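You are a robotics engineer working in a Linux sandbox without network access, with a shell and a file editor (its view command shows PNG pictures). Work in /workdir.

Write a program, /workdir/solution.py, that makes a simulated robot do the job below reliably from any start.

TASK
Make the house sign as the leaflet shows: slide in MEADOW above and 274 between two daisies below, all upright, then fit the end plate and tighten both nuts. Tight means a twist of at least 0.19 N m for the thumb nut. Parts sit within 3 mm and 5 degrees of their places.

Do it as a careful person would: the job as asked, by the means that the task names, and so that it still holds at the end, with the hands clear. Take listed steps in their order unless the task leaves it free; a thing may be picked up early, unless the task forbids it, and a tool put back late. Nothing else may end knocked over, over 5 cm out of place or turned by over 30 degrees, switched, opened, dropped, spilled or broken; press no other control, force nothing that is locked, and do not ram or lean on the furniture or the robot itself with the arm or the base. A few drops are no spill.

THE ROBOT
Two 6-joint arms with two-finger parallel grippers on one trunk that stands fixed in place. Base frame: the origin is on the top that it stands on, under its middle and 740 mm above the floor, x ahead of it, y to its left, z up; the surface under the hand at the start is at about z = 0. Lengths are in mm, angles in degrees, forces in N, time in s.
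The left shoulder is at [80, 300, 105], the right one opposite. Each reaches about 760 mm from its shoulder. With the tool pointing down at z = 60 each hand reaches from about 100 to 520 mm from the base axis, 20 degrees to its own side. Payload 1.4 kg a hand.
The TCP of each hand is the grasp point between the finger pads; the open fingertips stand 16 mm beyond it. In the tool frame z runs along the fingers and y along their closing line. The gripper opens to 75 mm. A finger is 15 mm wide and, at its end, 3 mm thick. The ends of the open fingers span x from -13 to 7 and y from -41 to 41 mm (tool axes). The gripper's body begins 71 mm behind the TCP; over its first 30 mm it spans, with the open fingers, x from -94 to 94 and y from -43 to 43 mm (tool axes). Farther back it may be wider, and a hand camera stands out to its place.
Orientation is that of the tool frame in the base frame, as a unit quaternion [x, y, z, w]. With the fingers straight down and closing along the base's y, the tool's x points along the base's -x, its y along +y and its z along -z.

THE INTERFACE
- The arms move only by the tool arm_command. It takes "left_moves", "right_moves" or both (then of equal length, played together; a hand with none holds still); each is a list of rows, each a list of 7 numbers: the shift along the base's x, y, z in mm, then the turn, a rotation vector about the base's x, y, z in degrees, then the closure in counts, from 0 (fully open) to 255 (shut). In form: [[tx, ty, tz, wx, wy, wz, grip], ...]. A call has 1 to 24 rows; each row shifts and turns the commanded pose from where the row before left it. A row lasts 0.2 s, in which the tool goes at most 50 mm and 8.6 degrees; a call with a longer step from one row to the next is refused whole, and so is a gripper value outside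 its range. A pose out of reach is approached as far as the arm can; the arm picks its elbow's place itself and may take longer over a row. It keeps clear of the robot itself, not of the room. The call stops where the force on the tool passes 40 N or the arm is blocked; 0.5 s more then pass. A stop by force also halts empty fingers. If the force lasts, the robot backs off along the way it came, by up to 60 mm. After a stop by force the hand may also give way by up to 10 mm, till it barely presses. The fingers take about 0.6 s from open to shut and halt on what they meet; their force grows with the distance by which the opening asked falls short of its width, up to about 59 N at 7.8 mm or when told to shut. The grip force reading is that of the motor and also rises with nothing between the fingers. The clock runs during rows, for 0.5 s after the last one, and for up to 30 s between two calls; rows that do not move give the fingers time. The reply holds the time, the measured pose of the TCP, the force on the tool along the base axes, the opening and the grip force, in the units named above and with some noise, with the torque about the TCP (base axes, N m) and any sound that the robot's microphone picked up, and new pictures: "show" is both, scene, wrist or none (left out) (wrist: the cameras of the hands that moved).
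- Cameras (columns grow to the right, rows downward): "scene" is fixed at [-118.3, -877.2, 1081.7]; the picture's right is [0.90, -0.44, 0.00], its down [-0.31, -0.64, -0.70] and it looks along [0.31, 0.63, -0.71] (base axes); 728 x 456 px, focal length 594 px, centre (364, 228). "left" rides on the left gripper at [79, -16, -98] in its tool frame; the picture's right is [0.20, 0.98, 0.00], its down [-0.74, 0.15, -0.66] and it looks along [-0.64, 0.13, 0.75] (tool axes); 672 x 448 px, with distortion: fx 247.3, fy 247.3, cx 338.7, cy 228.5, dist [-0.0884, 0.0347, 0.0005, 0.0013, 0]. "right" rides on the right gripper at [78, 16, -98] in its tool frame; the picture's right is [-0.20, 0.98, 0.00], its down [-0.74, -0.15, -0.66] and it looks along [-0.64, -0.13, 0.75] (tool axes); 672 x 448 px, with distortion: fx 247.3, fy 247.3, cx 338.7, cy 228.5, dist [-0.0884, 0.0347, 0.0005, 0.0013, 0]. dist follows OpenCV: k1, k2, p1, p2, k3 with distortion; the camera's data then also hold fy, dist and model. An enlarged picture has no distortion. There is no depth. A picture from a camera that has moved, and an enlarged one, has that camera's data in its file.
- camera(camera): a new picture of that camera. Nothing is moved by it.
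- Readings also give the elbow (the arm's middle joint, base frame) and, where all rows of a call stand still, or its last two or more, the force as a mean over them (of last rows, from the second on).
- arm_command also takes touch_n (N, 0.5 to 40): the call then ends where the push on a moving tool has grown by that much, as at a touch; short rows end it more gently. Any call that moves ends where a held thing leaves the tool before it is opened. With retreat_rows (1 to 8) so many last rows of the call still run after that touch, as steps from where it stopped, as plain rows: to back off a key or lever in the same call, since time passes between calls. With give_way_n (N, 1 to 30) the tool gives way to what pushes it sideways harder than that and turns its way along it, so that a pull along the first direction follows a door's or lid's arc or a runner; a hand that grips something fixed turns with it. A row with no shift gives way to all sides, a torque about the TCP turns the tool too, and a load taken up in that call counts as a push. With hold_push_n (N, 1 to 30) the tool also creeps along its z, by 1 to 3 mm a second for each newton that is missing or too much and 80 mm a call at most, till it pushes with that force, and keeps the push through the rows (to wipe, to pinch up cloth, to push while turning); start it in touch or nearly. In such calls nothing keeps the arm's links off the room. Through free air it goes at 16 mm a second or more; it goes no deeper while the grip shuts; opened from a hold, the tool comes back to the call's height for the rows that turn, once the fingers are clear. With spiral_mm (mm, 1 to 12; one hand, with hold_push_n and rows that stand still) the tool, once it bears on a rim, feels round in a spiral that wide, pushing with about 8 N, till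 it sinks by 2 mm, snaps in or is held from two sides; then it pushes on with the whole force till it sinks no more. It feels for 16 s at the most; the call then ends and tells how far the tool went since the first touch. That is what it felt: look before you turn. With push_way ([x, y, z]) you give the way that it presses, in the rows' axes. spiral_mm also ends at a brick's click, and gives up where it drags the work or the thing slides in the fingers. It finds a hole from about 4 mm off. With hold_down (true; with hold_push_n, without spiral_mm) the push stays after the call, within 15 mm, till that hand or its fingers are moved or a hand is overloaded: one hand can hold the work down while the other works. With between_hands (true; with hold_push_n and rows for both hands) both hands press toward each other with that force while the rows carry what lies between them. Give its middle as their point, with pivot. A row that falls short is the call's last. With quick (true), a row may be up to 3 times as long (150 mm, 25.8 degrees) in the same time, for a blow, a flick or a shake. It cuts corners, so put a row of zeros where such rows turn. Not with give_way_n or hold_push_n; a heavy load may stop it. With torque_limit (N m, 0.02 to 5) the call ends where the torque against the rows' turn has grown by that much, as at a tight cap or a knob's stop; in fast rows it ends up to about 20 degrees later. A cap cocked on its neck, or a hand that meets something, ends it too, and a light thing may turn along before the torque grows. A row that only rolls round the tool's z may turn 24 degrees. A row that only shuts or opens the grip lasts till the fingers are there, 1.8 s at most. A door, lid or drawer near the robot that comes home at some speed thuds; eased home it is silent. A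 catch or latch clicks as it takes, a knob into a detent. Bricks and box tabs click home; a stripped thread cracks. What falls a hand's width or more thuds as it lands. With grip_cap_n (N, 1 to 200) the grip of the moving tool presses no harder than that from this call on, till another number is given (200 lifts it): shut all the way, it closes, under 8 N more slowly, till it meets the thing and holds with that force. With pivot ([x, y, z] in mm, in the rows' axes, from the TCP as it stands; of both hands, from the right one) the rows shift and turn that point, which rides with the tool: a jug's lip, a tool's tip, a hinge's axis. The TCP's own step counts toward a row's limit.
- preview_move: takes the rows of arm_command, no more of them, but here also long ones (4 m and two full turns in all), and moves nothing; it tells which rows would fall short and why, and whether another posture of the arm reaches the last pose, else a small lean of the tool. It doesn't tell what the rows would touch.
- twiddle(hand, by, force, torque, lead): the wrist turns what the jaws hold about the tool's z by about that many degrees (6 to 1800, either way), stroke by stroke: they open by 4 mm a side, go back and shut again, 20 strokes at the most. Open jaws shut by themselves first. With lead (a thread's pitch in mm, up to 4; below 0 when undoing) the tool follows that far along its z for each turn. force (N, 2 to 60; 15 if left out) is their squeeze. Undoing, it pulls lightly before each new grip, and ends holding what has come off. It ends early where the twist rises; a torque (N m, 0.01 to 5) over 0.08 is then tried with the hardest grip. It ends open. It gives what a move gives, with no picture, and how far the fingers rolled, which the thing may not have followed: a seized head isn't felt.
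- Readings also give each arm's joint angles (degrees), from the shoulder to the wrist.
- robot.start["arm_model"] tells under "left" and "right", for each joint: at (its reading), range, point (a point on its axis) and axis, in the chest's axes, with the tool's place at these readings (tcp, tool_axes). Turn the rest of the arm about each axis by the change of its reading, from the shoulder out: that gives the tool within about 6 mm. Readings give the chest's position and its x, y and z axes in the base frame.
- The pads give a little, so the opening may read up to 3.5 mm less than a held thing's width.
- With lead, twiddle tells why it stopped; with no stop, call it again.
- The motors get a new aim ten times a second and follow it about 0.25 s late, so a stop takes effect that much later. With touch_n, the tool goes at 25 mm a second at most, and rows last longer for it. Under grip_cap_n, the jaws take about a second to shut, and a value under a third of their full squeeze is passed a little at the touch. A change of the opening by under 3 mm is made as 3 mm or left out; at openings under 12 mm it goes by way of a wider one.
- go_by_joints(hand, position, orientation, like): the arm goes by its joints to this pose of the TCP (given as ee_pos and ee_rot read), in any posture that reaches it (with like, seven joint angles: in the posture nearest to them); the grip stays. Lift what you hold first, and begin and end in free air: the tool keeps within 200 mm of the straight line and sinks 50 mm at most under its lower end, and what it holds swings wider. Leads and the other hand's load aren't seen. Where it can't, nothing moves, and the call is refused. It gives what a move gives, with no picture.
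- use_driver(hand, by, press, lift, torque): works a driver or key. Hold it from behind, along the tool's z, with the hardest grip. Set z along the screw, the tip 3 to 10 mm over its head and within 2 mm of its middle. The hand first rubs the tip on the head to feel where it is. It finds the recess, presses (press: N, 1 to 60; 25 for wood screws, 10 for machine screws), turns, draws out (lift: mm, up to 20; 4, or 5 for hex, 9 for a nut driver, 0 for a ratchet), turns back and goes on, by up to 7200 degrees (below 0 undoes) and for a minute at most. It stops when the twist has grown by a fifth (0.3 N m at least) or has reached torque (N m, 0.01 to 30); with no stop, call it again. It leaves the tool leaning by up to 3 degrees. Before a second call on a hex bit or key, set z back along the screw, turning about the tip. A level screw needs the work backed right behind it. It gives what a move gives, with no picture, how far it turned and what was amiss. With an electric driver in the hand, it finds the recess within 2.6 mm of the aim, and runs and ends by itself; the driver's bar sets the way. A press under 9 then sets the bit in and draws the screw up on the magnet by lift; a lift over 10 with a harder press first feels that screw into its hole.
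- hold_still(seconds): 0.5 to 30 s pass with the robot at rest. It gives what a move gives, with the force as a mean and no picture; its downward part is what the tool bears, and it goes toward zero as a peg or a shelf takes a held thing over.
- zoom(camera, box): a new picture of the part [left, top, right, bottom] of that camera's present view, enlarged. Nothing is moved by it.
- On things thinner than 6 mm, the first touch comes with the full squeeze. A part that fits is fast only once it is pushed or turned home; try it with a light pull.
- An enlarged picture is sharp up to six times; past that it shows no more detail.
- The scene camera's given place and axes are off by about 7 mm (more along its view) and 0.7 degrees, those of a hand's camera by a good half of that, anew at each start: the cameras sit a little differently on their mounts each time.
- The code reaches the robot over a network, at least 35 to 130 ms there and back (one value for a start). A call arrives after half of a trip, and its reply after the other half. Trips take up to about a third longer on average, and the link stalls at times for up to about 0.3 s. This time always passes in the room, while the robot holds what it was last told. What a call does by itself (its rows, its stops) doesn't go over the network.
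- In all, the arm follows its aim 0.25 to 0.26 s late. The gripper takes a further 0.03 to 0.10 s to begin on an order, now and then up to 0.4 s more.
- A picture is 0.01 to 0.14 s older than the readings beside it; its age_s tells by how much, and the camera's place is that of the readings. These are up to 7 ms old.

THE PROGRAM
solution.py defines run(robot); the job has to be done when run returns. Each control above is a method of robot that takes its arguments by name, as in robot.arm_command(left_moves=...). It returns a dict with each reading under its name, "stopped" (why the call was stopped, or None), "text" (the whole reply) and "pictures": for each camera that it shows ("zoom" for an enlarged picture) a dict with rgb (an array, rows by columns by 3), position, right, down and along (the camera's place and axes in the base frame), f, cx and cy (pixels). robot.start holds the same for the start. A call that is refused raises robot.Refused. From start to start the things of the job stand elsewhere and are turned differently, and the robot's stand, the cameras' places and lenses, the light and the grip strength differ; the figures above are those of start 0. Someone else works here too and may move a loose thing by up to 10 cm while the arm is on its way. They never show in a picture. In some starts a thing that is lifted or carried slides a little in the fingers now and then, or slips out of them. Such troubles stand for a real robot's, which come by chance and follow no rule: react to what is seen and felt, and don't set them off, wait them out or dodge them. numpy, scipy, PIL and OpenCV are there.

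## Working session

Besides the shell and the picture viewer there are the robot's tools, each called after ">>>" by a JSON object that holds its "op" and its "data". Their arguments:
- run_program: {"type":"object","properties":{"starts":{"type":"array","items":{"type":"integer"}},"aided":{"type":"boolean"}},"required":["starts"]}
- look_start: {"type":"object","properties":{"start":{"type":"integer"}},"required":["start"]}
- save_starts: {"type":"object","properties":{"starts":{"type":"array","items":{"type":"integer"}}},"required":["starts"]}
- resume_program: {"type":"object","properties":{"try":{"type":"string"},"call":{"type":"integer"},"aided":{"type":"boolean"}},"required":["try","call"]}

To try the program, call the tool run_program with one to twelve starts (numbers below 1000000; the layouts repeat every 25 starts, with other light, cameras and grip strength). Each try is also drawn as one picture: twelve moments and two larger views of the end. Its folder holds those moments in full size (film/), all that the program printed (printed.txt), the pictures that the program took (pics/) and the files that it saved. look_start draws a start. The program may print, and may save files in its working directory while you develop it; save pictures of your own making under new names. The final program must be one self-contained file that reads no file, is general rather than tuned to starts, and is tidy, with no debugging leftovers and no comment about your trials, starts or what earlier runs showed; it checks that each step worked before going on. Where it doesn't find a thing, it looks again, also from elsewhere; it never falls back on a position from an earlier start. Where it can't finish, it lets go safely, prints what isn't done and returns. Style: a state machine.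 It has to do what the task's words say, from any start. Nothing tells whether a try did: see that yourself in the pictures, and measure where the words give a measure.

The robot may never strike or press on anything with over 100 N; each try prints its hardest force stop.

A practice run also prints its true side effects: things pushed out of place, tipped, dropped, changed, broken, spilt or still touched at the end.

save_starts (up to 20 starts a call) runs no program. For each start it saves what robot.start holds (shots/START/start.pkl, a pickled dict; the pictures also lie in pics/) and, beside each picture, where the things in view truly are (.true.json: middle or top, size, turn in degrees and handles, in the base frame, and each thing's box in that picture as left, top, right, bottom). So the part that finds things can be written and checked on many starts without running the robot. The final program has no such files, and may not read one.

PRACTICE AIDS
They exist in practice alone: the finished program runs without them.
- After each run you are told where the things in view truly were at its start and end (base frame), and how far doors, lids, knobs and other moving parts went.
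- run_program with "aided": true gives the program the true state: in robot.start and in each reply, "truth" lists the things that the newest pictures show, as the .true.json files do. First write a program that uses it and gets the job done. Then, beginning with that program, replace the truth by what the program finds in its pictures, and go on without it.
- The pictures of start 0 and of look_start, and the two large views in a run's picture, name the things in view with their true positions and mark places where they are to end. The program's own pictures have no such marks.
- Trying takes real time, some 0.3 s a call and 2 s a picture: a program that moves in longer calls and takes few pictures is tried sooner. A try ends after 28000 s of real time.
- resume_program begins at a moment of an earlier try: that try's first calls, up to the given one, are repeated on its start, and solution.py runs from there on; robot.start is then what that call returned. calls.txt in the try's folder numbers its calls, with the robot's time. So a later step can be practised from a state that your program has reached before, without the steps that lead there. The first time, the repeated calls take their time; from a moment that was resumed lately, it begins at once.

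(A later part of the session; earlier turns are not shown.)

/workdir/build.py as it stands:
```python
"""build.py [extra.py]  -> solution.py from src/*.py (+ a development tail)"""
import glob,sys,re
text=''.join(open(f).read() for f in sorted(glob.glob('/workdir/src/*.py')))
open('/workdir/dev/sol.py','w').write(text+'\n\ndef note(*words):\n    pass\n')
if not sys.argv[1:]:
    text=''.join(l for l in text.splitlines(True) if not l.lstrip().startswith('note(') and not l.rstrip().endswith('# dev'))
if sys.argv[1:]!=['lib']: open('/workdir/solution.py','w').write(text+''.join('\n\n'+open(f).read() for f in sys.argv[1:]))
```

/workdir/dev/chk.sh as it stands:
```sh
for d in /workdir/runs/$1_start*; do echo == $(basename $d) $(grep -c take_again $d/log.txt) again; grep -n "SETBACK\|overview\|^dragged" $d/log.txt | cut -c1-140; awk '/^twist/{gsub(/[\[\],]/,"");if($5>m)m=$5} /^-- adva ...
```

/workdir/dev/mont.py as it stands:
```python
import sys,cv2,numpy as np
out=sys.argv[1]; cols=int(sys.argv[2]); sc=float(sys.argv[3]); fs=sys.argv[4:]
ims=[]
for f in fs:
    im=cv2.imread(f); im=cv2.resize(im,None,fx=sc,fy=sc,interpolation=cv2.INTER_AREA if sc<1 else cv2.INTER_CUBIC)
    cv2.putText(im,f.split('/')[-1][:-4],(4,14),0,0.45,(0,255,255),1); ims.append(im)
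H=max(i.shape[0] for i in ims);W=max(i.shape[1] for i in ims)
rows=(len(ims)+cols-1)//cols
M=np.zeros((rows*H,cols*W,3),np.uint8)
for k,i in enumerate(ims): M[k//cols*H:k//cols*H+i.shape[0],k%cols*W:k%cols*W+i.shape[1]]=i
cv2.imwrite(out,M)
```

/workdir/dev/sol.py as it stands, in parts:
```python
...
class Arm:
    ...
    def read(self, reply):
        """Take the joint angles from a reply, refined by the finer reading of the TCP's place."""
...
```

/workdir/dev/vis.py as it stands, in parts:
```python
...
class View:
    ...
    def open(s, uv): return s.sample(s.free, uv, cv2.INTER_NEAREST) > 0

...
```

```bash
cd /workdir && grep -v -E "stroke|^gap" runs/045_start128/log.txt | cut -c1-160 | head -60; echo '{}' > dev/cfg.json; python build.py dev/tail.py
```

```text
last 86.57
-- choose nut #690 676s
-- overview nut #690 676s
newmark closed frame 86.49 86.49
overview [324.7 150.4   0. ]
-- choose nut #759 759s
grip left 24.50 -15 5.17 [511.   59.4   0. ]
-- approach nut #759 761s
measure v001 0.99/93
at [ 0.3 -1.1  0.5  0.   0.  -0. ]
-- grasp nut #762 775s
lowered [0.1 0.  1. ] 0.13 [0.5, 0.4, 0.3]
-- carry nut #767 778s
to True [131.  -67.4  38. ] -60.00
-- set_nut nut #768 783s
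hold v002 0.98/61 [ 0.   0.4 -1.  -0.3 -0.7 -0. ]
frame v003 0.95/98 [ 2.2 -0.2 -1.7 -0.   0.1  0.2]
stud v004 1.00/18 [132.1 -67.7   0. ]
over [-0.2  0.5 -0.4] 0.22
lowered [0.2 0.1 9.5] 0.62 [-1.4, -1.0, 6.5]
lowered [1.8 1.3 9.4] 1.27 [-1.1, -1.4, 6.5]
lowered [1.5 2.1 9.5] 1.34 [-1.4, -0.4, 6.2]
SETBACK a thumb nut does not go onto the studs
-- recover nut #780 809s
-- choose nut #782 812s
-- carry nut #782 812s
to True [131.  -67.4  38. ] -60.00
-- set_nut nut #783 815s
hold v005 0.98/61 [-0.  -0.2 -0.3 -0.4 -0.1  0. ]
frame v006 0.94/94 [-0.4 -0.1 -1.9 -0.   0.2 -0.2]
stud v007 None None
SETBACK the stud is not seen
-- recover nut #785 817s
-- choose nut #786 818s
-- carry nut #786 818s
to False [200. 100.   0.] 0.00
-- put_down nut #787 823s
hold v008 1.00/62 [-0.1 -0.1 -0.1 -0.2  0.2  0. ]
lowered [-0.9  0.4  1. ] 0.18 [-0.3, 0.1, 2.9]
-- choose nut #793 828s
grip left 24.50 0 1.00 [199.1 100.5   0. ]
-- approach nut #793 829s
measure v009 0.91/87
at [ 0.1  1.2 -0.1  0.   0.  -0. ]
-- grasp nut #796 832s
lowered [-0.1 -0.6  0.8] 0.24 [-0.4, -0.2, 1.2]
-- carry nut #800 836s
to True [131.  -67.4  38. ] -120.00
-- set_nut nut #801 839s
hold v010 0.97/59 [-0.3 -0.2 -0.3  0.3 -0.5  0. ]
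frame v011 0.96/311 [ 1.6 -0.1 -0.8 -0.5 -0.1  0.2]
stud v012 1.00/29 [130.9 -67.3   0. ]
over [0.2 0.1 0.1] 0.17
lowered [ 0.6 -0.4  2.3] 0.17 [1.4, 0.0, 3.0]
-- check_nut nut #809 847s
frame v013 0.97/301 [-0.1 -0.6  0.1 -0.6 -0.2 -0.1]
inspect v014 0.96/92 [ 131.1  -67.2   32.     0.     0.  -120. ] left 0
-- turn_nut nut #812 850s
arc 247.50 left 0.00
lowered [ 0.4 -0.1  1.1] 0.15 [0.2, -0.1, 1.1]
```

```bash
cd /workdir && cat > /tmp/s.py <<'EOF'
import glob,re,collections
C=collections.Counter(); S=collections.Counter(); n=0
for f in sorted(glob.glob('runs/0[34]*/log.txt')):
    L=open(f).read().split('\n'); n+=1
    for i,l in enumerate(L):
        if l.startswith('SETBACK'): S[re.sub(r'the \w+ tile','tile',l)]+=1
        if l.startswith('-- set_nut') or l.startswith('-- lay_plate'):
            j=i+1; blk=[]
            while j<len(L) and not L[j].startswith('--'): blk.append(L[j]); j+=1
            low=[b for b in blk if b.startswith('lowered')]
            C[l.split()[1],len(low),any('SETBACK' in b for b in blk)]+=1
print(n); 
for k in sorted(C): print(k,C[k])
for k,v in S.most_common(): print(v,k)
EOF
python /tmp/s.py
```

```text
48
('lay_plate', 0, True) 2
('lay_plate', 2, False) 28
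('lay_plate', 2, True) 2
('lay_plate', 3, False) 9
('lay_plate', 3, True) 6
('lay_plate', 4, False) 1
('lay_plate', 4, True) 1
('set_nut', 0, True) 4
('set_nut', 1, False) 63
('set_nut', 2, False) 12
('set_nut', 3, False) 2
('set_nut', 3, True) 4
25 SETBACK tile is not seen where it was
12 SETBACK the fingers met something on the way down
12 SETBACK a thumb nut is not seen in the frame
11 SETBACK a thumb nut is not seen where it was
10 SETBACK the end plate is not seen where it was
8 SETBACK the end plate does not go down on the studs
4 SETBACK tile is not seen in the frame
4 SETBACK a thumb nut does not go onto the studs
4 SETBACK a pose is beyond the right arm's reach
3 SETBACK tile does not sit well in the hand
3 SETBACK the frame is not seen where it was
3 SETBACK the fingers missed tile
3 SETBACK the left arm stopped: stopped in row 5 (left hand): the held thing left the tool; the commanded pose is now the measured one
3 SETBACK the stud is not seen
2 SETBACK the end plate does not sit well in the hand
2 SETBACK a thumb nut is out of reach
1 SETBACK the left arm stopped: stopped in row 6 (left hand): the held thing left the tool; the commanded pose is now the measured one
1 SETBACK a pose is beyond the left arm's reach
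1 SETBACK the left arm stopped: stopped in row 1 (left hand): the held thing left the tool; the commanded pose is now the measured one
1 SETBACK the right arm stopped: stopped in row 6 (right hand): the arm was blocked; the commanded pose is now the measured one
1 SETBACK the right arm stopped: stopped in row 1 (right hand): the held thing left the tool; the commanded pose is now the measured one
1 SETBACK the place on the table is taken
1 SETBACK the right arm stopped: a move fell short
1 SETBACK the end plate does not go onto the studs
1 SETBACK the left arm stopped: stopped in row 4 (left hand): the held thing left the tool; the commanded pose is now the measured one
```

>>> {"op": "run_program", "data": {"starts": [133,136,139,140,141]}}

```text
start 133: the program ran to its end; ended at 1116 s after 749 calls; force stops 0; side effects: none; picture: runs/046_start133/film.png
truly, at the start (base frame, mm): slate sign frame middle [324.0, 210.0, 19.0], turned -90.0 degrees; letter m tile middle [237.0, -81.0, 4.0], turned -130.0 degrees; letter e tile middle [227.0, 562.0, 4.0], turned 173.0 degrees; letter a tile middle [463.0, 511.0, 4.0], turned 26.0 degrees; letter d tile middle [327.0, -224.0, 4.0], turned 107.0 degrees; letter o tile middle [177.0, 263.0, 4.0], turned -23.0 degrees; letter w tile middle [382.0, -83.0, 4.0], turned -107.0 degrees; daisy tile middle [214.0, 472.0, 4.0], turned 31.0 degrees; number two tile middle [329.0, -4.0, 4.0], turned 85.0 degrees; number seven tile middle [308.0, 613.0, 4.0], turned 17.0 degrees; number four tile middle [453.0, -158.0, 4.0], turned -79.0 degrees; daisy tile middle [195.0, 177.0, 4.0], turned -180.0 degrees; end plate middle [493.0, 206.0, 10.0], turned -172.0 degrees; thumb nut middle [444.0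, 381.0, 7.0], turned -122.0 degrees; thumb nut middle [438.0, 67.0, 7.0], turned -99.0 degrees; sun picture tile middle [368.0, -367.0, 5.0], turned 2.0 degrees
truly, at the end (base frame, mm): slate sign frame middle [325.0, 210.0, 19.0], turned -90.0 degrees; letter m tile middle [357.0, 298.0, 18.0], turned -90.0 degrees; letter e tile middle [357.0, 263.0, 18.0], turned -90.0 degrees; letter a tile middle [357.0, 228.0, 18.0], turned -90.0 degrees; letter d tile middle [358.0, 194.0, 18.0], turned -90.0 degrees; letter o tile middle [358.0, 159.0, 18.0], turned -90.0 degrees; letter w tile middle [358.0, 124.0, 18.0], turned -90.0 degrees; daisy tile middle [292.0, 127.0, 18.0], turned -90.0 degrees; number two tile middle [291.0, 253.0, 18.0], turned -90.0 degrees; number seven tile middle [291.0, 211.0, 18.0], turned -90.0 degrees; number four tile middle [292.0, 169.0, 18.0], turned -90.0 degrees; daisy tile middle [291.0, 294.0, 18.0], turned -90.0 degrees; end plate middle [324.0, 78.0, 28.0], turned 90.0 degrees; thumb nut middle [392.0, 79.0, 32.0], turned 74.0 degrees; thumb nut middle [258.0, 79.0, 32.0], turned -144.0 degrees; pennant picture tile middle [274.0, -555.0, 5.0], turned -94.0 degrees
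The sign is assembled and both nuts are tight.

start 136: the program ran to its end; ended at 1148 s after 729 calls; force stops 0; side effects: none; picture: runs/046_start136/film.png
truly, at the start (base frame, mm): slate sign frame middle [337.0, 339.0, 19.0], turned -86.0 degrees; letter m tile middle [229.0, 131.0, 4.0], turned -76.0 degrees; letter e tile middle [143.0, 359.0, 4.0], turned 11.0 degrees; letter a tile middle [459.0, 660.0, 4.0], turned -39.0 degrees; letter d tile middle [155.0, 278.0, 4.0], turned 176.0 degrees; letter o tile middle [247.0, 648.0, 4.0], turned -155.0 degrees; letter w tile middle [400.0, 68.0, 4.0], turned 36.0 degrees; daisy tile middle [562.0, 613.0, 4.0], turned -112.0 degrees; number two tile middle [205.0, -62.0, 4.0], turned -68.0 degrees; number seven tile middle [459.0, 562.0, 4.0], turned -81.0 degrees; number four tile middle [627.0, -56.0, 4.0], turned 132.0 degrees; daisy tile middle [344.0, -33.0, 4.0], turned 152.0 degrees; end plate middle [477.0, 347.0, 10.0], turned -5.0 degrees; thumb nut middle [503.0, 482.0, 7.0], turned 58.0 degrees; thumb nut middle [460.0, 142.0, 7.0], turned -113.0 degrees; sun picture tile middle [368.0, -267.0, 5.0], turned 2.0 degrees
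truly, at the end (base frame, mm): slate sign frame middle [337.0, 339.0, 19.0], turned -86.0 degrees; letter m tile middle [363.0, 430.0, 18.0], turned -86.0 degrees; letter e tile middle [366.0, 395.0, 18.0], turned -86.0 degrees; letter a tile middle [369.0, 360.0, 18.0], turned -86.0 degrees; letter d tile middle [372.0, 326.0, 18.0], turned -86.0 degrees; letter o tile middle [374.0, 291.0, 18.0], turned -86.0 degrees; letter w tile middle [376.0, 256.0, 18.0], turned -86.0 degrees; daisy tile middle [310.0, 255.0, 18.0], turned -86.0 degrees; number two tile middle [300.0, 380.0, 18.0], turned -86.0 degrees; number seven tile middle [303.0, 338.0, 18.0], turned -86.0 degrees; number four tile middle [306.0, 296.0, 18.0], turned -86.0 degrees; daisy tile middle [298.0, 421.0, 18.0], turned -86.0 degrees; end plate middle [347.0, 208.0, 28.0], turned -86.0 degrees; thumb nut middle [280.0, 204.0, 32.0], turned 145.0 degrees; thumb nut middle [414.0, 214.0, 32.0], turned 7.0 degrees; pennant picture tile middle [274.0, -455.0, 5.0], turned -94.0 degrees
The sign is assembled and both nuts are tight.

start 139: the program ran to its end; ended at 1194 s after 785 calls; force stops 0; side effects: none; picture: runs/046_start139/film.png
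truly, at the start (base frame, mm): slate sign frame middle [341.0, 202.0, 19.0], turned -90.0 degrees; letter m tile middle [508.0, -109.0, 4.0], turned -144.0 degrees; letter e tile middle [603.0, 579.0, 4.0], turned 44.0 degrees; letter a tile middle [473.0, 489.0, 4.0], turned 168.0 degrees; letter d tile middle [393.0, -48.0, 4.0], turned 159.0 degrees; letter o tile middle [147.0, 260.0, 4.0], turned 179.0 degrees; letter w tile middle [67.0, 138.0, 4.0], turned -147.0 degrees; daisy tile middle [197.0, 397.0, 4.0], turned 175.0 degrees; number two tile middle [193.0, -44.0, 4.0], turned 66.0 degrees; number seven tile middle [178.0, 493.0, 4.0], turned -95.0 degrees; number four tile middle [177.0, -172.0, 4.0], turned -138.0 degrees; daisy tile middle [413.0, -141.0, 4.0], turned -8.0 degrees; end plate middle [507.0, 179.0, 10.0], turned 0.0 degrees; thumb nut middle [491.0, 376.0, 7.0], turned 35.0 degrees; thumb nut middle [500.0, 45.0, 7.0], turned -84.0 degrees; sun picture tile middle [368.0, -367.0, 5.0], turned 2.0 degrees
truly, at the end (base frame, mm): slate sign frame middle [342.0, 201.0, 19.0], turned -90.0 degrees; letter m tile middle [375.0, 289.0, 18.0], turned -90.0 degrees; letter e tile middle [376.0, 255.0, 18.0], turned -90.0 degrees; letter a tile middle [376.0, 220.0, 18.0], turned -90.0 degrees; letter d tile middle [375.0, 185.0, 18.0], turned -90.0 degrees; letter o tile middle [375.0, 150.0, 18.0], turned -90.0 degrees; daisy tile middle [309.0, 119.0, 18.0], turned -90.0 degrees; number two tile middle [309.0, 244.0, 18.0], turned -90.0 degrees; number seven tile middle [309.0, 203.0, 18.0], turned -90.0 degrees; number four tile middle [309.0, 161.0, 18.0], turned -90.0 degrees; daisy tile middle [309.0, 286.0, 18.0], turned -90.0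 degrees; end plate middle [341.0, 69.0, 28.0], turned 90.0 degrees; thumb nut middle [275.0, 71.0, 32.0], turned -10.0 degrees; pennant picture tile middle [274.0, -555.0, 5.0], turned -94.0 degrees; goldfish picture tile middle [274.0, -461.0, 5.0], turned 177.0 degrees; number five tile middle [369.0, 530.0, 4.0], turned -94.0 degrees
The sign is assembled and both nuts are tight.

start 140: the program ran to its end; ended at 1141 s after 744 calls; force stops 0; side effects: none; picture: runs/046_start140/film.png
truly, at the start (base frame, mm): slate sign frame middle [341.0, 32.0, 19.0], turned -89.0 degrees; letter m tile middle [397.0, -327.0, 4.0], turned 95.0 degrees; letter e tile middle [124.0, 42.0, 4.0], turned 37.0 degrees; letter a tile middle [480.0, 255.0, 4.0], turned -48.0 degrees; letter d tile middle [347.0, -184.0, 4.0], turned 88.0 degrees; letter o tile middle [504.0, 384.0, 4.0], turned -137.0 degrees; letter w tile middle [167.0, -210.0, 4.0], turned 4.0 degrees; daisy tile middle [214.0, 383.0, 4.0], turned -79.0 degrees; number two tile middle [208.0, -88.0, 4.0], turned 5.0 degrees; number seven tile middle [642.0, 318.0, 4.0], turned -75.0 degrees; number four tile middle [581.0, -359.0, 4.0], turned 118.0 degrees; daisy tile middle [318.0, -247.0, 4.0], turned -111.0 degrees; end plate middle [495.0, -6.0, 10.0], turned 0.0 degrees; thumb nut middle [480.0, 154.0, 7.0], turned 29.0 degrees; thumb nut middle [456.0, -142.0, 7.0], turned -96.0 degrees; number five tile middle [369.0, 330.0, 4.0], turned -94.0 degrees
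truly, at the end (base frame, mm): slate sign frame middle [342.0, 33.0, 19.0], turned -88.0 degrees; letter m tile middle [373.0, 122.0, 18.0], turned -89.0 degrees; letter e tile middle [374.0, 87.0, 18.0], turned -89.0 degrees; letter a tile middle [375.0, 52.0, 18.0], turned -89.0 degrees; letter d tile middle [376.0, 17.0, 18.0], turned -89.0 degrees; letter o tile middle [376.0, -18.0, 18.0], turned -89.0 degrees; letter w tile middle [377.0, -52.0, 18.0], turned -89.0 degrees; daisy tile middle [310.0, -51.0, 18.0], turned -89.0 degrees; number two tile middle [308.0, 74.0, 18.0], turned -89.0 degrees; number seven tile middle [309.0, 33.0, 18.0], turned -89.0 degrees; number four tile middle [310.0, -9.0, 18.0], turned -89.0 degrees; daisy tile middle [307.0, 116.0, 18.0], turned -89.0 degrees; end plate middle [344.0, -99.0, 28.0], turned -88.0 degrees; thumb nut middle [278.0, -100.0, 32.0], turned -161.0 degrees; thumb nut middle [412.0, -96.0, 32.0], turned 5.0 degrees; sail picture tile middle [274.0, -567.0, 5.0], turned -85.0 degrees
The sign is assembled and both nuts are tight.

start 141: the program ran to its end; ended at 1192 s after 780 calls; force stops 0; side effects: none; picture: runs/046_start141/film.png
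truly, at the start (base frame, mm): slate sign frame middle [344.0, 139.0, 19.0], turned -91.0 degrees; letter m tile middle [444.0, -74.0, 4.0], turned -140.0 degrees; letter e tile middle [153.0, 165.0, 4.0], turned -131.0 degrees; letter a tile middle [217.0, 379.0, 4.0], turned 59.0 degrees; letter d tile middle [170.0, 53.0, 4.0], turned 33.0 degrees; letter o tile middle [466.0, 432.0, 4.0], turned -170.0 degrees; letter w tile middle [232.0, -131.0, 4.0], turned 169.0 degrees; daisy tile middle [271.0, 548.0, 4.0], turned -87.0 degrees; number two tile middle [497.0, -259.0, 4.0], turned 116.0 degrees; number seven tile middle [380.0, 349.0, 4.0], turned -2.0 degrees; daisy tile middle [146.0, -65.0, 4.0], turned -124.0 degrees; end plate middle [478.0, 198.0, 10.0], turned 0.0 degrees; thumb nut middle [467.0, 328.0, 7.0], turned 47.0 degrees; thumb nut middle [498.0, 2.0, 7.0], turned 123.0 degrees; sun picture tile middle [368.0, -417.0, 5.0], turned 2.0 degrees; cloud picture tile middle [462.0, -417.0, 5.0], turned -177.0 degrees
truly, at the end (base frame, mm): slate sign frame middle [344.0, 139.0, 19.0], turned -91.0 degrees; letter m tile middle [378.0, 227.0, 18.0], turned -90.0 degrees; letter e tile middle [377.0, 192.0, 18.0], turned -90.0 degrees; letter a tile middle [377.0, 157.0, 18.0], turned -90.0 degrees; letter d tile middle [376.0, 122.0, 18.0], turned -90.0 degrees; letter o tile middle [376.0, 87.0, 18.0], turned -90.0 degrees; letter w tile middle [376.0, 52.0, 18.0], turned -90.0 degrees; daisy tile middle [310.0, 57.0, 18.0], turned -91.0 degrees; number two tile middle [312.0, 182.0, 18.0], turned -91.0 degrees; number seven tile middle [311.0, 141.0, 18.0], turned -91.0 degrees; number four tile middle [310.0, 99.0, 18.0], turned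 -91.0 degrees; daisy tile middle [312.0, 224.0, 18.0], turned -91.0 degrees; end plate middle [341.0, 7.0, 28.0], turned 89.0 degrees; thumb nut middle [409.0, 7.0, 32.0], turned 6.0 degrees; thumb nut middle [275.0, 9.0, 32.0], turned 105.0 degrees; goldfish picture tile middle [274.0, -511.0, 5.0], turned 177.0 degrees
The sign is assembled and both nuts are tight.
```

```bash
cd /workdir && bash dev/chk.sh 046 | cut -c1-200
```

```text
== 046_start133 0 again
100:SETBACK the A tile does not sit well in the hand
twist 0.38; twist 0.41; 
== 046_start136 0 again
44:dragged [-21.2  -7.9   2. ] 5.66 [-3.5, -0.8, 6.7]
114:dragged [-21.5  11.7   1.9] 6.38 [-2.8, 2.0, 5.1]
126:dragged [-18.1  15.3   1.7] 6.01 [-1.9, 3.7, 6.2]
325:SETBACK the fingers met something on the way down
338:dragged [13.4  6.   2.5] 3.74 [3.6, 1.2, 1.5]
386:SETBACK the daisy tile is not seen where it was
twist 0.55; twist 0.48; 
== 046_start139 1 again
190:dragged [-21.3  17.9   2. ] 7.26 [-1.1, 3.7, 6.4]
448:SETBACK a thumb nut does not go onto the studs
461:SETBACK a thumb nut does not go onto the studs
twist 0.35; twist 0.43; 
== 046_start140 0 again
412:SETBACK the end plate is not seen in the frame
twist 0.37; twist 0.35; 
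== 046_start141 0 again
401:SETBACK the stud is not seen
410:SETBACK the stud is not seen
twist 0.44; twist 0.44; 
```

>>> {"op": "run_program", "data": {"starts": [142,144,146,147,148]}}

```text
start 142: the program ran to its end; ended at 1107 s after 730 calls; force stops 0; side effects: none; picture: runs/047_start142/film.png
truly, at the start (base frame, mm): slate sign frame middle [331.0, -8.0, 19.0], turned -88.0 degrees; letter m tile middle [175.0, -8.0, 4.0], turned 25.0 degrees; letter e tile middle [153.0, 279.0, 4.0], turned 10.0 degrees; letter a tile middle [413.0, 249.0, 4.0], turned -127.0 degrees; letter d tile middle [338.0, -421.0, 4.0], turned 160.0 degrees; letter o tile middle [296.0, 238.0, 4.0], turned -91.0 degrees; letter w tile middle [262.0, -280.0, 4.0], turned 171.0 degrees; daisy tile middle [599.0, 295.0, 4.0], turned -124.0 degrees; number two tile middle [155.0, -185.0, 4.0], turned -156.0 degrees; number seven tile middle [494.0, 193.0, 4.0], turned -97.0 degrees; number four tile middle [487.0, -408.0, 4.0], turned 180.0 degrees; daisy tile middle [363.0, -312.0, 4.0], turned -4.0 degrees; end plate middle [484.0, 17.0, 10.0], turned 1.0 degrees; thumb nut middle [486.0, 135.0, 7.0], turned -130.0 degrees; thumb nut middle [454.0, -164.0, 7.0], turned -154.0 degrees; number five tile middle [369.0, 330.0, 4.0], turned -94.0 degrees
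truly, at the end (base frame, mm): slate sign frame middle [332.0, -8.0, 19.0], turned -88.0 degrees; letter m tile middle [361.0, 82.0, 18.0], turned -88.0 degrees; letter e tile middle [363.0, 47.0, 18.0], turned -88.0 degrees; letter a tile middle [364.0, 12.0, 18.0], turned -88.0 degrees; letter d tile middle [365.0, -23.0, 18.0], turned -88.0 degrees; letter o tile middle [367.0, -58.0, 18.0], turned -88.0 degrees; letter w tile middle [368.0, -92.0, 18.0], turned -88.0 degrees; daisy tile middle [301.0, -92.0, 18.0], turned -88.0 degrees; number two tile middle [296.0, 34.0, 18.0], turned -88.0 degrees; number seven tile middle [298.0, -8.0, 18.0], turned -88.0 degrees; number four tile middle [300.0, -50.0, 18.0], turned -88.0 degrees; end plate middle [337.0, -139.0, 28.0], turned -87.0 degrees; thumb nut middle [270.0, -142.0, 32.0], turned -160.0 degrees; thumb nut middle [404.0, -136.0, 32.0], turned -106.0 degrees; sail picture tile middle [274.0, -567.0, 5.0], turned -85.0 degrees; sun picture tile middle [368.0, -567.0, 5.0], turned 2.0 degrees
The sign is assembled and both nuts are tight.

start 144: the program ran to its end; ended at 1187 s after 740 calls; force stops 0; side effects: none; picture: runs/047_start144/film.png
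truly, at the start (base frame, mm): slate sign frame middle [337.0, 324.0, 19.0], turned -89.0 degrees; letter m tile middle [233.0, -109.0, 4.0], turned 141.0 degrees; letter e tile middle [566.0, 607.0, 4.0], turned 0.0 degrees; letter a tile middle [101.0, 534.0, 4.0], turned -11.0 degrees; letter d tile middle [293.0, 42.0, 4.0], turned -84.0 degrees; letter o tile middle [232.0, 589.0, 4.0], turned 85.0 degrees; letter w tile middle [115.0, 133.0, 4.0], turned -145.0 degrees; daisy tile middle [191.0, 401.0, 4.0], turned -144.0 degrees; number two tile middle [152.0, 317.0, 4.0], turned -176.0 degrees; number seven tile middle [509.0, 681.0, 4.0], turned 79.0 degrees; number four tile middle [583.0, 53.0, 4.0], turned 158.0 degrees; daisy tile middle [362.0, -46.0, 4.0], turned 34.0 degrees; end plate middle [479.0, 310.0, 10.0], turned 1.0 degrees; thumb nut middle [495.0, 455.0, 7.0], turned 13.0 degrees; thumb nut middle [472.0, 200.0, 7.0], turned -6.0 degrees; sun picture tile middle [368.0, -267.0, 5.0], turned 2.0 degrees
truly, at the end (base frame, mm): slate sign frame middle [337.0, 324.0, 19.0], turned -89.0 degrees; letter m tile middle [368.0, 413.0, 18.0], turned -89.0 degrees; letter e tile middle [369.0, 378.0, 18.0], turned -89.0 degrees; letter a tile middle [370.0, 344.0, 18.0], turned -89.0 degrees; letter d tile middle [371.0, 309.0, 18.0], turned -89.0 degrees; letter o tile middle [372.0, 274.0, 18.0], turned -89.0 degrees; letter w tile middle [373.0, 239.0, 18.0], turned -89.0 degrees; daisy tile middle [303.0, 408.0, 18.0], turned -89.0 degrees; number two tile middle [304.0, 366.0, 18.0], turned -89.0 degrees; number seven tile middle [304.0, 324.0, 18.0], turned -89.0 degrees; number four tile middle [305.0, 283.0, 18.0], turned -89.0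 degrees; daisy tile middle [307.0, 241.0, 18.0], turned -89.0 degrees; end plate middle [341.0, 192.0, 28.0], turned 91.0 degrees; thumb nut middle [273.0, 192.0, 32.0], turned -67.0 degrees; thumb nut middle [407.0, 195.0, 32.0], turned 136.0 degrees; pennant picture tile middle [274.0, -455.0, 5.0], turned -94.0 degrees
The sign is assembled and both nuts are tight.

start 146: the program ran to its end; ended at 1157 s after 754 calls; force stops 0; side effects: none; picture: runs/047_start146/film.png
truly, at the start (base frame, mm): slate sign frame middle [328.0, 125.0, 19.0], turned -89.0 degrees; letter m tile middle [473.0, -185.0, 4.0], turned 58.0 degrees; letter e tile middle [120.0, 37.0, 4.0], turned -138.0 degrees; letter a tile middle [138.0, 221.0, 4.0], turned 159.0 degrees; letter d tile middle [93.0, -111.0, 4.0], turned -64.0 degrees; letter o tile middle [287.0, 448.0, 4.0], turned -119.0 degrees; letter w tile middle [267.0, -158.0, 4.0], turned -7.0 degrees; daisy tile middle [312.0, 350.0, 4.0], turned 145.0 degrees; number two tile middle [473.0, -32.0, 4.0], turned 14.0 degrees; number seven tile middle [526.0, 403.0, 4.0], turned 178.0 degrees; number four tile middle [428.0, -329.0, 4.0], turned -84.0 degrees; daisy tile middle [384.0, -139.0, 4.0], turned -13.0 degrees; end plate middle [476.0, 125.0, 10.0], turned 161.0 degrees; thumb nut middle [500.0, 270.0, 7.0], turned -80.0 degrees; thumb nut middle [345.0, -77.0, 7.0], turned 177.0 degrees; number five tile middle [369.0, 430.0, 4.0], turned -94.0 degrees
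truly, at the end (base frame, mm): slate sign frame middle [329.0, 125.0, 19.0], turned -88.0 degrees; letter m tile middle [360.0, 214.0, 18.0], turned -89.0 degrees; letter e tile middle [361.0, 179.0, 18.0], turned -89.0 degrees; letter a tile middle [362.0, 144.0, 18.0], turned -89.0 degrees; letter d tile middle [362.0, 110.0, 18.0], turned -89.0 degrees; letter o tile middle [363.0, 75.0, 18.0], turned -89.0 degrees; letter w tile middle [364.0, 40.0, 18.0], turned -89.0 degrees; daisy tile middle [299.0, 42.0, 18.0], turned -88.0 degrees; number two tile middle [295.0, 167.0, 18.0], turned -88.0 degrees; number seven tile middle [296.0, 125.0, 18.0], turned -88.0 degrees; number four tile middle [297.0, 83.0, 18.0], turned -88.0 degrees; daisy tile middle [294.0, 209.0, 18.0], turned -88.0 degrees; end plate middle [333.0, -7.0, 28.0], turned -89.0 degrees; thumb nut middle [265.0, -8.0, 32.0], turned -160.0 degrees; thumb nut middle [399.0, -4.0, 32.0], turned -70.0 degrees; sail picture tile middle [274.0, -467.0, 5.0], turned -85.0 degrees
The sign is assembled and both nuts are tight.

start 147: the program ran to its end; ended at 1239 s after 768 calls; force stops 0; side effects: none; picture: runs/047_start147/film.png
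truly, at the start (base frame, mm): slate sign frame middle [347.0, 198.0, 19.0], turned -90.0 degrees; letter m tile middle [123.0, -64.0, 4.0], turned 32.0 degrees; letter e tile middle [181.0, 314.0, 4.0], turned -92.0 degrees; letter a tile middle [289.0, 431.0, 4.0], turned 169.0 degrees; letter d tile middle [548.0, -81.0, 4.0], turned 142.0 degrees; letter o tile middle [124.0, 448.0, 4.0], turned 49.0 degrees; letter w tile middle [267.0, -18.0, 4.0], turned 160.0 degrees; daisy tile middle [413.0, 603.0, 4.0], turned -81.0 degrees; number two tile middle [407.0, -8.0, 4.0], turned 101.0 degrees; number seven tile middle [449.0, 488.0, 4.0], turned 162.0 degrees; number four tile middle [263.0, -142.0, 4.0], turned -28.0 degrees; daisy tile middle [457.0, -221.0, 4.0], turned 135.0 degrees; end plate middle [480.0, 204.0, 10.0], turned -1.0 degrees; thumb nut middle [484.0, 324.0, 7.0], turned -60.0 degrees; thumb nut middle [464.0, 76.0, 7.0], turned 37.0 degrees; sun picture tile middle [368.0, -367.0, 5.0], turned 2.0 degrees
truly, at the end (base frame, mm): slate sign frame middle [348.0, 198.0, 19.0], turned -90.0 degrees; letter m tile middle [381.0, 286.0, 18.0], turned -90.0 degrees; letter e tile middle [381.0, 251.0, 18.0], turned -90.0 degrees; letter a tile middle [381.0, 216.0, 18.0], turned -90.0 degrees; letter d tile middle [381.0, 182.0, 18.0], turned -90.0 degrees; letter o tile middle [381.0, 147.0, 18.0], turned -90.0 degrees; letter w tile middle [381.0, 112.0, 18.0], turned -90.0 degrees; daisy tile middle [315.0, 283.0, 18.0], turned -91.0 degrees; number two tile middle [315.0, 241.0, 18.0], turned -91.0 degrees; number seven tile middle [315.0, 199.0, 18.0], turned -91.0 degrees; number four tile middle [315.0, 157.0, 18.0], turned -91.0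 degrees; daisy tile middle [315.0, 115.0, 18.0], turned -91.0 degrees; end plate middle [348.0, 66.0, 28.0], turned -90.0 degrees; thumb nut middle [414.0, 67.0, 32.0], turned 65.0 degrees; thumb nut middle [280.0, 67.0, 32.0], turned -170.0 degrees; pennant picture tile middle [274.0, -555.0, 5.0], turned -94.0 degrees
The sign is assembled and both nuts are tight.

start 148: the program ran to its end; ended at 1094 s after 706 calls; force stops 0; side effects: none; picture: runs/047_start148/film.png
truly, at the start (base frame, mm): slate sign frame middle [274.0, -40.0, 19.0], turned -90.0 degrees; letter e tile middle [7.0, 169.0, 4.0], turned 128.0 degrees; letter a tile middle [436.0, 244.0, 4.0], turned -28.0 degrees; letter d tile middle [465.0, -456.0, 4.0], turned 113.0 degrees; letter o tile middle [161.0, 186.0, 4.0], turned 156.0 degrees; letter w tile middle [88.0, -148.0, 4.0], turned 92.0 degrees; daisy tile middle [254.0, 351.0, 4.0], turned 16.0 degrees; number two tile middle [357.0, -262.0, 4.0], turned -152.0 degrees; number seven tile middle [315.0, 197.0, 4.0], turned -146.0 degrees; number four tile middle [346.0, -349.0, 4.0], turned -172.0 degrees; daisy tile middle [443.0, -302.0, 4.0], turned 121.0 degrees; end plate middle [431.0, -25.0, 10.0], turned 3.0 degrees; thumb nut middle [391.0, 146.0, 7.0], turned -74.0 degrees; thumb nut middle [439.0, -147.0, 7.0], turned -49.0 degrees; number five tile middle [319.0, 280.0, 4.0], turned -94.0 degrees; leaflet middle [581.0, -31.0, 133.0], turned -87.0 degrees
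truly, at the end (base frame, mm): slate sign frame middle [274.0, -40.0, 19.0], turned -90.0 degrees; letter m tile middle [307.0, 48.0, 18.0], turned -90.0 degrees; letter e tile middle [307.0, 14.0, 18.0], turned -90.0 degrees; letter a tile middle [307.0, -21.0, 18.0], turned -90.0 degrees; letter d tile middle [307.0, -56.0, 18.0], turned -90.0 degrees; letter o tile middle [307.0, -91.0, 18.0], turned -90.0 degrees; letter w tile middle [307.0, -126.0, 18.0], turned -90.0 degrees; daisy tile middle [241.0, 45.0, 18.0], turned -90.0 degrees; number two tile middle [241.0, 3.0, 18.0], turned -90.0 degrees; number seven tile middle [241.0, -39.0, 18.0], turned -90.0 degrees; number four tile middle [242.0, -81.0, 18.0], turned -90.0 degrees; daisy tile middle [241.0, -123.0, 18.0], turned -90.0 degrees; end plate middle [274.0, -171.0, 28.0], turned -90.0 degrees; thumb nut middle [207.0, -171.0, 32.0], turned -159.0 degrees; thumb nut middle [341.0, -171.0, 32.0], turned -37.0 degrees; sail picture tile middle [224.0, -617.0, 5.0], turned -85.0 degrees
The sign is assembled and both nuts are tight.
```

```bash
cd /workdir && bash dev/chk.sh 047 | cut -c1-200; sed -n 436,500p runs/046_start139/log.txt | grep -v -E "stroke|^gap" | cut -c1-150; sed -n 392,425p runs/046_start141/log.txt | cut -c1-150; sed -n 398,425p runs/046_start140/log.txt | cut -c1-150
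```

```text
== 047_start142 1 again
44:dragged [-17.9  14.6   2.4] 6.27 [-2.1, 2.9, 5.0]
twist 0.36; twist 0.49; 
== 047_start144 0 again
234:dragged [-12.   -0.2  -4.3] 3.13 [-1.4, 1.5, 3.7]
250:dragged [-24.1  -8.    1.3] 6.51 [-2.3, -1.2, 5.8]
twist 0.45; twist 0.36; 
== 047_start146 0 again
54:SETBACK the fingers missed the E tile
60:SETBACK the E tile is not seen where it was
401:SETBACK the end plate does not go down on the studs
408:SETBACK the end plate does not sit well in the hand
twist 0.47; twist 0.42; 
== 047_start147 0 again
247:SETBACK the daisy tile is not seen in the frame
twist 0.41; twist 0.34; 
== 047_start148 0 again
52:SETBACK the right arm stopped: a move fell short
twist 0.58; twist 0.38; 
lowered [1.1 1.2 0.8] 0.38 [-0.7, -0.6, 1.5]
-- carry nut #578 765s
to True [131.   67.4  38. ] -150.00
-- set_nut nut #580 774s
hold v098 0.95/54 [ 1.3 -1.1 -0.3  0.2  0.4  0. ]
frame v099 0.94/213 [ 1.8  0.4 -0.3  0.2 -0.2 -0.2]
stud v100 1.00/17 [131.5  67.    0. ]
over [-1.2  0.6 -1.2] 0.38
lowered [0.5 0.7 7.6] 0.15 [0.6, -0.6, 5.6]
lowered [0.3 0.7 7.5] 0.33 [0.5, -1.4, 4.2]
lowered [-0.2  0.2  7.7] 0.37 [0.0, -0.2, 4.5]
SETBACK a thumb nut does not go onto the studs
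-- recover nut #592 807s
-- choose nut #595 811s
-- carry nut #595 811s
to True [131.   67.4  38. ] 30.00
-- set_nut nut #597 819s
hold v101 0.98/56 [ 0.  -0.1  0.2  0.  -0.2 -0. ]
frame v102 0.90/299 [ 0.   0.6 -1.7 -0.   0.   0.3]
stud v103 1.00/29 [130.4  67.7   0. ]
over [-0.3 -0.3 -0.1] 0.07
lowered [ 1.4 -0.3  9.3] 0.86 [1.1, -0.7, 6.1]
lowered [ 0.9 -1.6  9.1] 1.04 [-0.7, 1.5, 4.6]
lowered [-0.  -1.5  8.8] 0.86 [-2.8, 1.7, 3.5]
SETBACK a thumb nut does not go onto the studs
-- recover nut #608 848s
-- choose nut #611 852s
-- carry nut #611 852s
to True [131.   67.4  38. ] -150.00
-- set_nut nut #613 859s
hold v104 0.91/52 [ 0.1  0.   0.   0.  -0.2 -0. ]
frame v105 1.00/233 [ 0.7  0.6  0.5  0.3 -0.2 -0.3]
stud v106 1.00/22 [130.6  67.   -0. ]
over [-0.1  0.4 -0.2] 0.22
lowered [0.4 0.4 1. ] 0.15 [0.1, -1.7, 4.5]
-- check_nut nut #620 867s
frame v107 0.96/215 [ 0.2  1.3 -0.5  0.1 -0.2  0.1]
inspect v108 0.97/93 [ 130.2   67.2   32.3    0.2    0.  -150. ] left 0
-- turn_nut nut #624 869s
arc 240.00 left 0.00
lowered [-0.2 -0.4 -0.8] 0.31 [0.7, -0.9, 0.7]
-- check_nut nut #669 982s
frame v109 0.93/223 [ 1.3  0.9  0.5  0.3 -0.3  0.1]
inspect v110 0.99/95 [130.5  67.2  25.3  -0.   -0.   -0. ] left 0
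-- tighten_nut nut #673 987s
lowered [2.4 0.6 3.1] 0.51 [-1.4, -1.3, 0.0]
lowered [1.9 0.9 0.3] 0.35 [0.7, -0.1, 0.9]
gap 22.10 24.50
-- carry nut #553 730s
to True [131.   67.4  38. ] -120.00
-- set_nut nut #555 740s
hold v090 1.00/58 [-0.2 -1.3  1.   0.6  0.1  0. ]
frame v091 0.97/257 [ 1.5  0.1 -0.2  0.2 -0.1 -0.1]
stud v092 None None
SETBACK the stud is not seen
-- recover nut #557 741s
-- choose nut #558 742s
-- carry nut #558 742s
to True [131.   67.4  38. ] 120.00
-- set_nut nut #560 750s
hold v093 1.00/57 [ 0.  -0.1  0.3 -0.1 -0.2 -0. ]
frame v094 0.90/179 [-1.   1.  -1.3 -0.   0.3  0.1]
stud v095 None None
SETBACK the stud is not seen
-- recover nut #562 752s
-- choose nut #563 753s
-- carry nut #563 753s
to False [375. -75.   0.] 0.00
-- put_down nut #564 758s
hold v096 0.98/57 [-0.   0.1 -0.2  0.2  0.3  0. ]
lowered [-0.2 -0.4  1.4] 0.29 [0.5, 0.0, 0.2]
-- choose nut #570 763s
grip right 24.50 -15 4.40 [374.9 -75.5   0. ]
-- approach nut #570 767s
measure v097 1.00/94
at [ 0.   1.  -0.4  0.   0.   0. ]
-- grasp nut #575 774s
lowered [0.6 0.4 0.2] 0.19 [0.3, -0.2, 0.2]
gap 23.50 24.50
-- grasp plate #546 728s
lowered [-0.4  0.  -1.1] 0.20 [-0.3, -0.4, 0.5]
gap 13.70 14
-- carry plate #550 731s
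to True [131.    0.   17.7] 0.00
-- lay_plate plate #551 733s
hold v089 0.90/122 [-0.6  0.6  1.1  0.1 -0.1  0. ]
frame v090 0.92/272 [ 1.6  0.2  2.  -0.1  0.1 -0.1]
over [-0.4 -0.7 -0.8] 0.27
lowered [ 0.4  0.9 -0.7] 0.16 [1.0, 0.4, -1.1]
lowered [0.7 2.  0.8] 0.39 [0.0, -0.5, 0.0]
-- check_plate plate #563 744s
frame v091 0.97/203 [-1.   0.   1.  -0.3 -0.1 -0.3]
inspect v092 None None right 0
SETBACK the end plate is not seen in the frame
-- recover plate #566 746s
-- choose plate #568 747s
-- check_plate plate #568 747s
frame v093 0.97/276 [ 1.4 -0.7  2.2 -0.4 -0.2 -0.3]
inspect v094 0.92/126 [129.9   1.   15.4   0.9  -0.1   0.2] right 15
-- advance plate #571 750s
-- choose nut #571 750s
grip right 24.50 0 0.46 [ 464.4 -146.     0. ]
-- approach nut #571 753s
measure v095 0.92/88
at [ 0.5  0.2 -0.8  0.   0.   0. ]
-- grasp nut #574 757s
lowered [-0.8  0.6 -0.3] 0.22 [1.5, 0.2, 0.9]
```

```bash
cd /workdir && sed -n 236,262p runs/047_start147/log.txt | cut -c1-150; sed -n 44,62p runs/047_start148/log.txt | cut -c1-150;  sed -n 390,420p runs/047_start146/log.txt | cut -c1-150; v=$(sed -n 246p runs/047_start147/log.txt | cut -d' ' -f2); cd dev; python mont.py /tmp/m.jpg 3 0.62 ../runs/046_start141/dbg/v092* ../runs/046_start141/dbg/v095* ../runs/046_start140/dbg/v092* ../runs/044_start131/dbg/v106* ../runs/047_start147/dbg/$v* ../runs/046_start139/dbg/v103*
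```

```text
-- slide_tile daisy #346 544s
lowered [ 1.2 -0.6  1. ] 0.30 [-0.5, 0.7, -0.1]
push 152.38 [0.4 1.4 0.6] [2.7, -1.9, 0.2] 0
push 139.30 [1.7 1.  1.2] [3.0, -1.8, 0.6] 0.11
push 126.23 [3.3 1.6 1.1] [0.5, -1.4, 1.1] 0.79
push 113.15 [ 4.   1.2 -0.6] [1.1, -1.0, -0.5] 1.38
push 100.08 [2.2 1.4 1.2] [1.4, -0.9, 0.0] 0.31
push 87.00 [ 1.3  1.2 -0.2] [1.3, -1.5, 1.1] 1.02
-- check_tile daisy #358 556s
frame v054 0.97/468 [-1.   0.4  0.8  0.3 -0.1  0. ]
inspect v055 None None left 0
SETBACK the daisy tile is not seen in the frame
-- recover daisy #361 558s
-- choose daisy #362 558s
-- check_tile daisy #362 558s
frame v056 0.95/439 [-0.3 -0.8  0.4  0.2  0.  -0.2]
inspect v057 1.00/82 [ 70.  -33.1  13.7  -0.   -0.2   0.2] left 15
-- advance daisy #365 562s
-- choose 2 #365 562s
grip right 42.00 15 3.36 [411.2  -7.5   0. ]
-- approach 2 #365 564s
measure v058 1.00/142
at [ 0.4  0.7 -0.5  0.   0.   0.2]
-- grasp 2 #368 569s
lowered [ 0.2 -0.1  0.7] 0.38 [-2.0, -1.0, 0.7]
gap 40.50 42.00
-- carry 2 #373 573s
inspect v009 0.97/67 [73.2 33.4 13.9  0.   0.1 -0.2] right 0
-- advance M #102 257s
-- choose E #102 257s
grip right 35.00 15 3.72 [ 12.2 172.2   0. ]
-- approach E #102 258s
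measure v010 0.99/129
at [ 2.3 -1.8 -0.6  0.   0.  -0.4]
-- grasp E #105 261s
SETBACK the right arm stopped: a move fell short
-- recover E #111 265s
-- choose E #113 266s
grip right 35.00 30 4.89 [ 11.9 172.8   0. ]
-- approach E #113 267s
measure v011 1.00/130
at [ 1.1 -1.  -0.2  0.   0.  -0.2]
-- grasp E #116 270s
lowered [-0.4  0.2  0.7] 0.09 [0.2, 0.1, 0.7]
gap 33.60 35.00
-- carry E #121 274s
gap 13.60 14
-- carry plate #529 722s
to True [131.    0.   17.7] 180.00
-- lay_plate plate #530 724s
hold v088 0.97/102 [-0.6 -0.3 -4.5 -1.9  0.  -0.1]
frame v089 1.00/335 [ 1.2 -0.7  0.3  0.1  0.  -0.1]
over [ 0.3 -0.9 -0.3] 0.17
lowered [ 0.8 -1.   7.4] 1.19 [3.1, -2.8, 3.0]
lowered [-0.  -0.2  3.6] 0.50 [1.0, -0.9, 3.0]
lowered [-1.7  1.3 11.9] 0.46 [2.9, -1.7, 8.2]
lowered [-2.6  3.5 11.1] 0.15 [1.4, -0.1, 2.7]
SETBACK the end plate does not go down on the studs
-- recover plate #544 749s
-- choose plate #546 752s
-- carry plate #546 752s
to True [131.    0.   17.7] 180.00
-- lay_plate plate #546 752s
hold v090 0.98/102 [-0.  -2.6 -0.7 -7.4  0.  -0.1]
SETBACK the end plate does not sit well in the hand
-- recover plate #547 753s
-- choose plate #549 754s
-- carry plate #549 754s
to False [200.  50.   0.] 0.00
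-- put_down plate #550 758s
hold v091 0.99/102 [ 0.  -0.   0.2 -0.1  0.   0. ]
lowered [-0.4  0.1  1.6] 0.27 [0.3, -0.3, 0.1]
-- choose plate #556 762s
grip right 14 0 0.04 [199.6  50.    0. ]
-- approach plate #556 762s
measure v092 0.96/155
at [-1.1 -0.8  0.3  0.   0.  -0. ]
```

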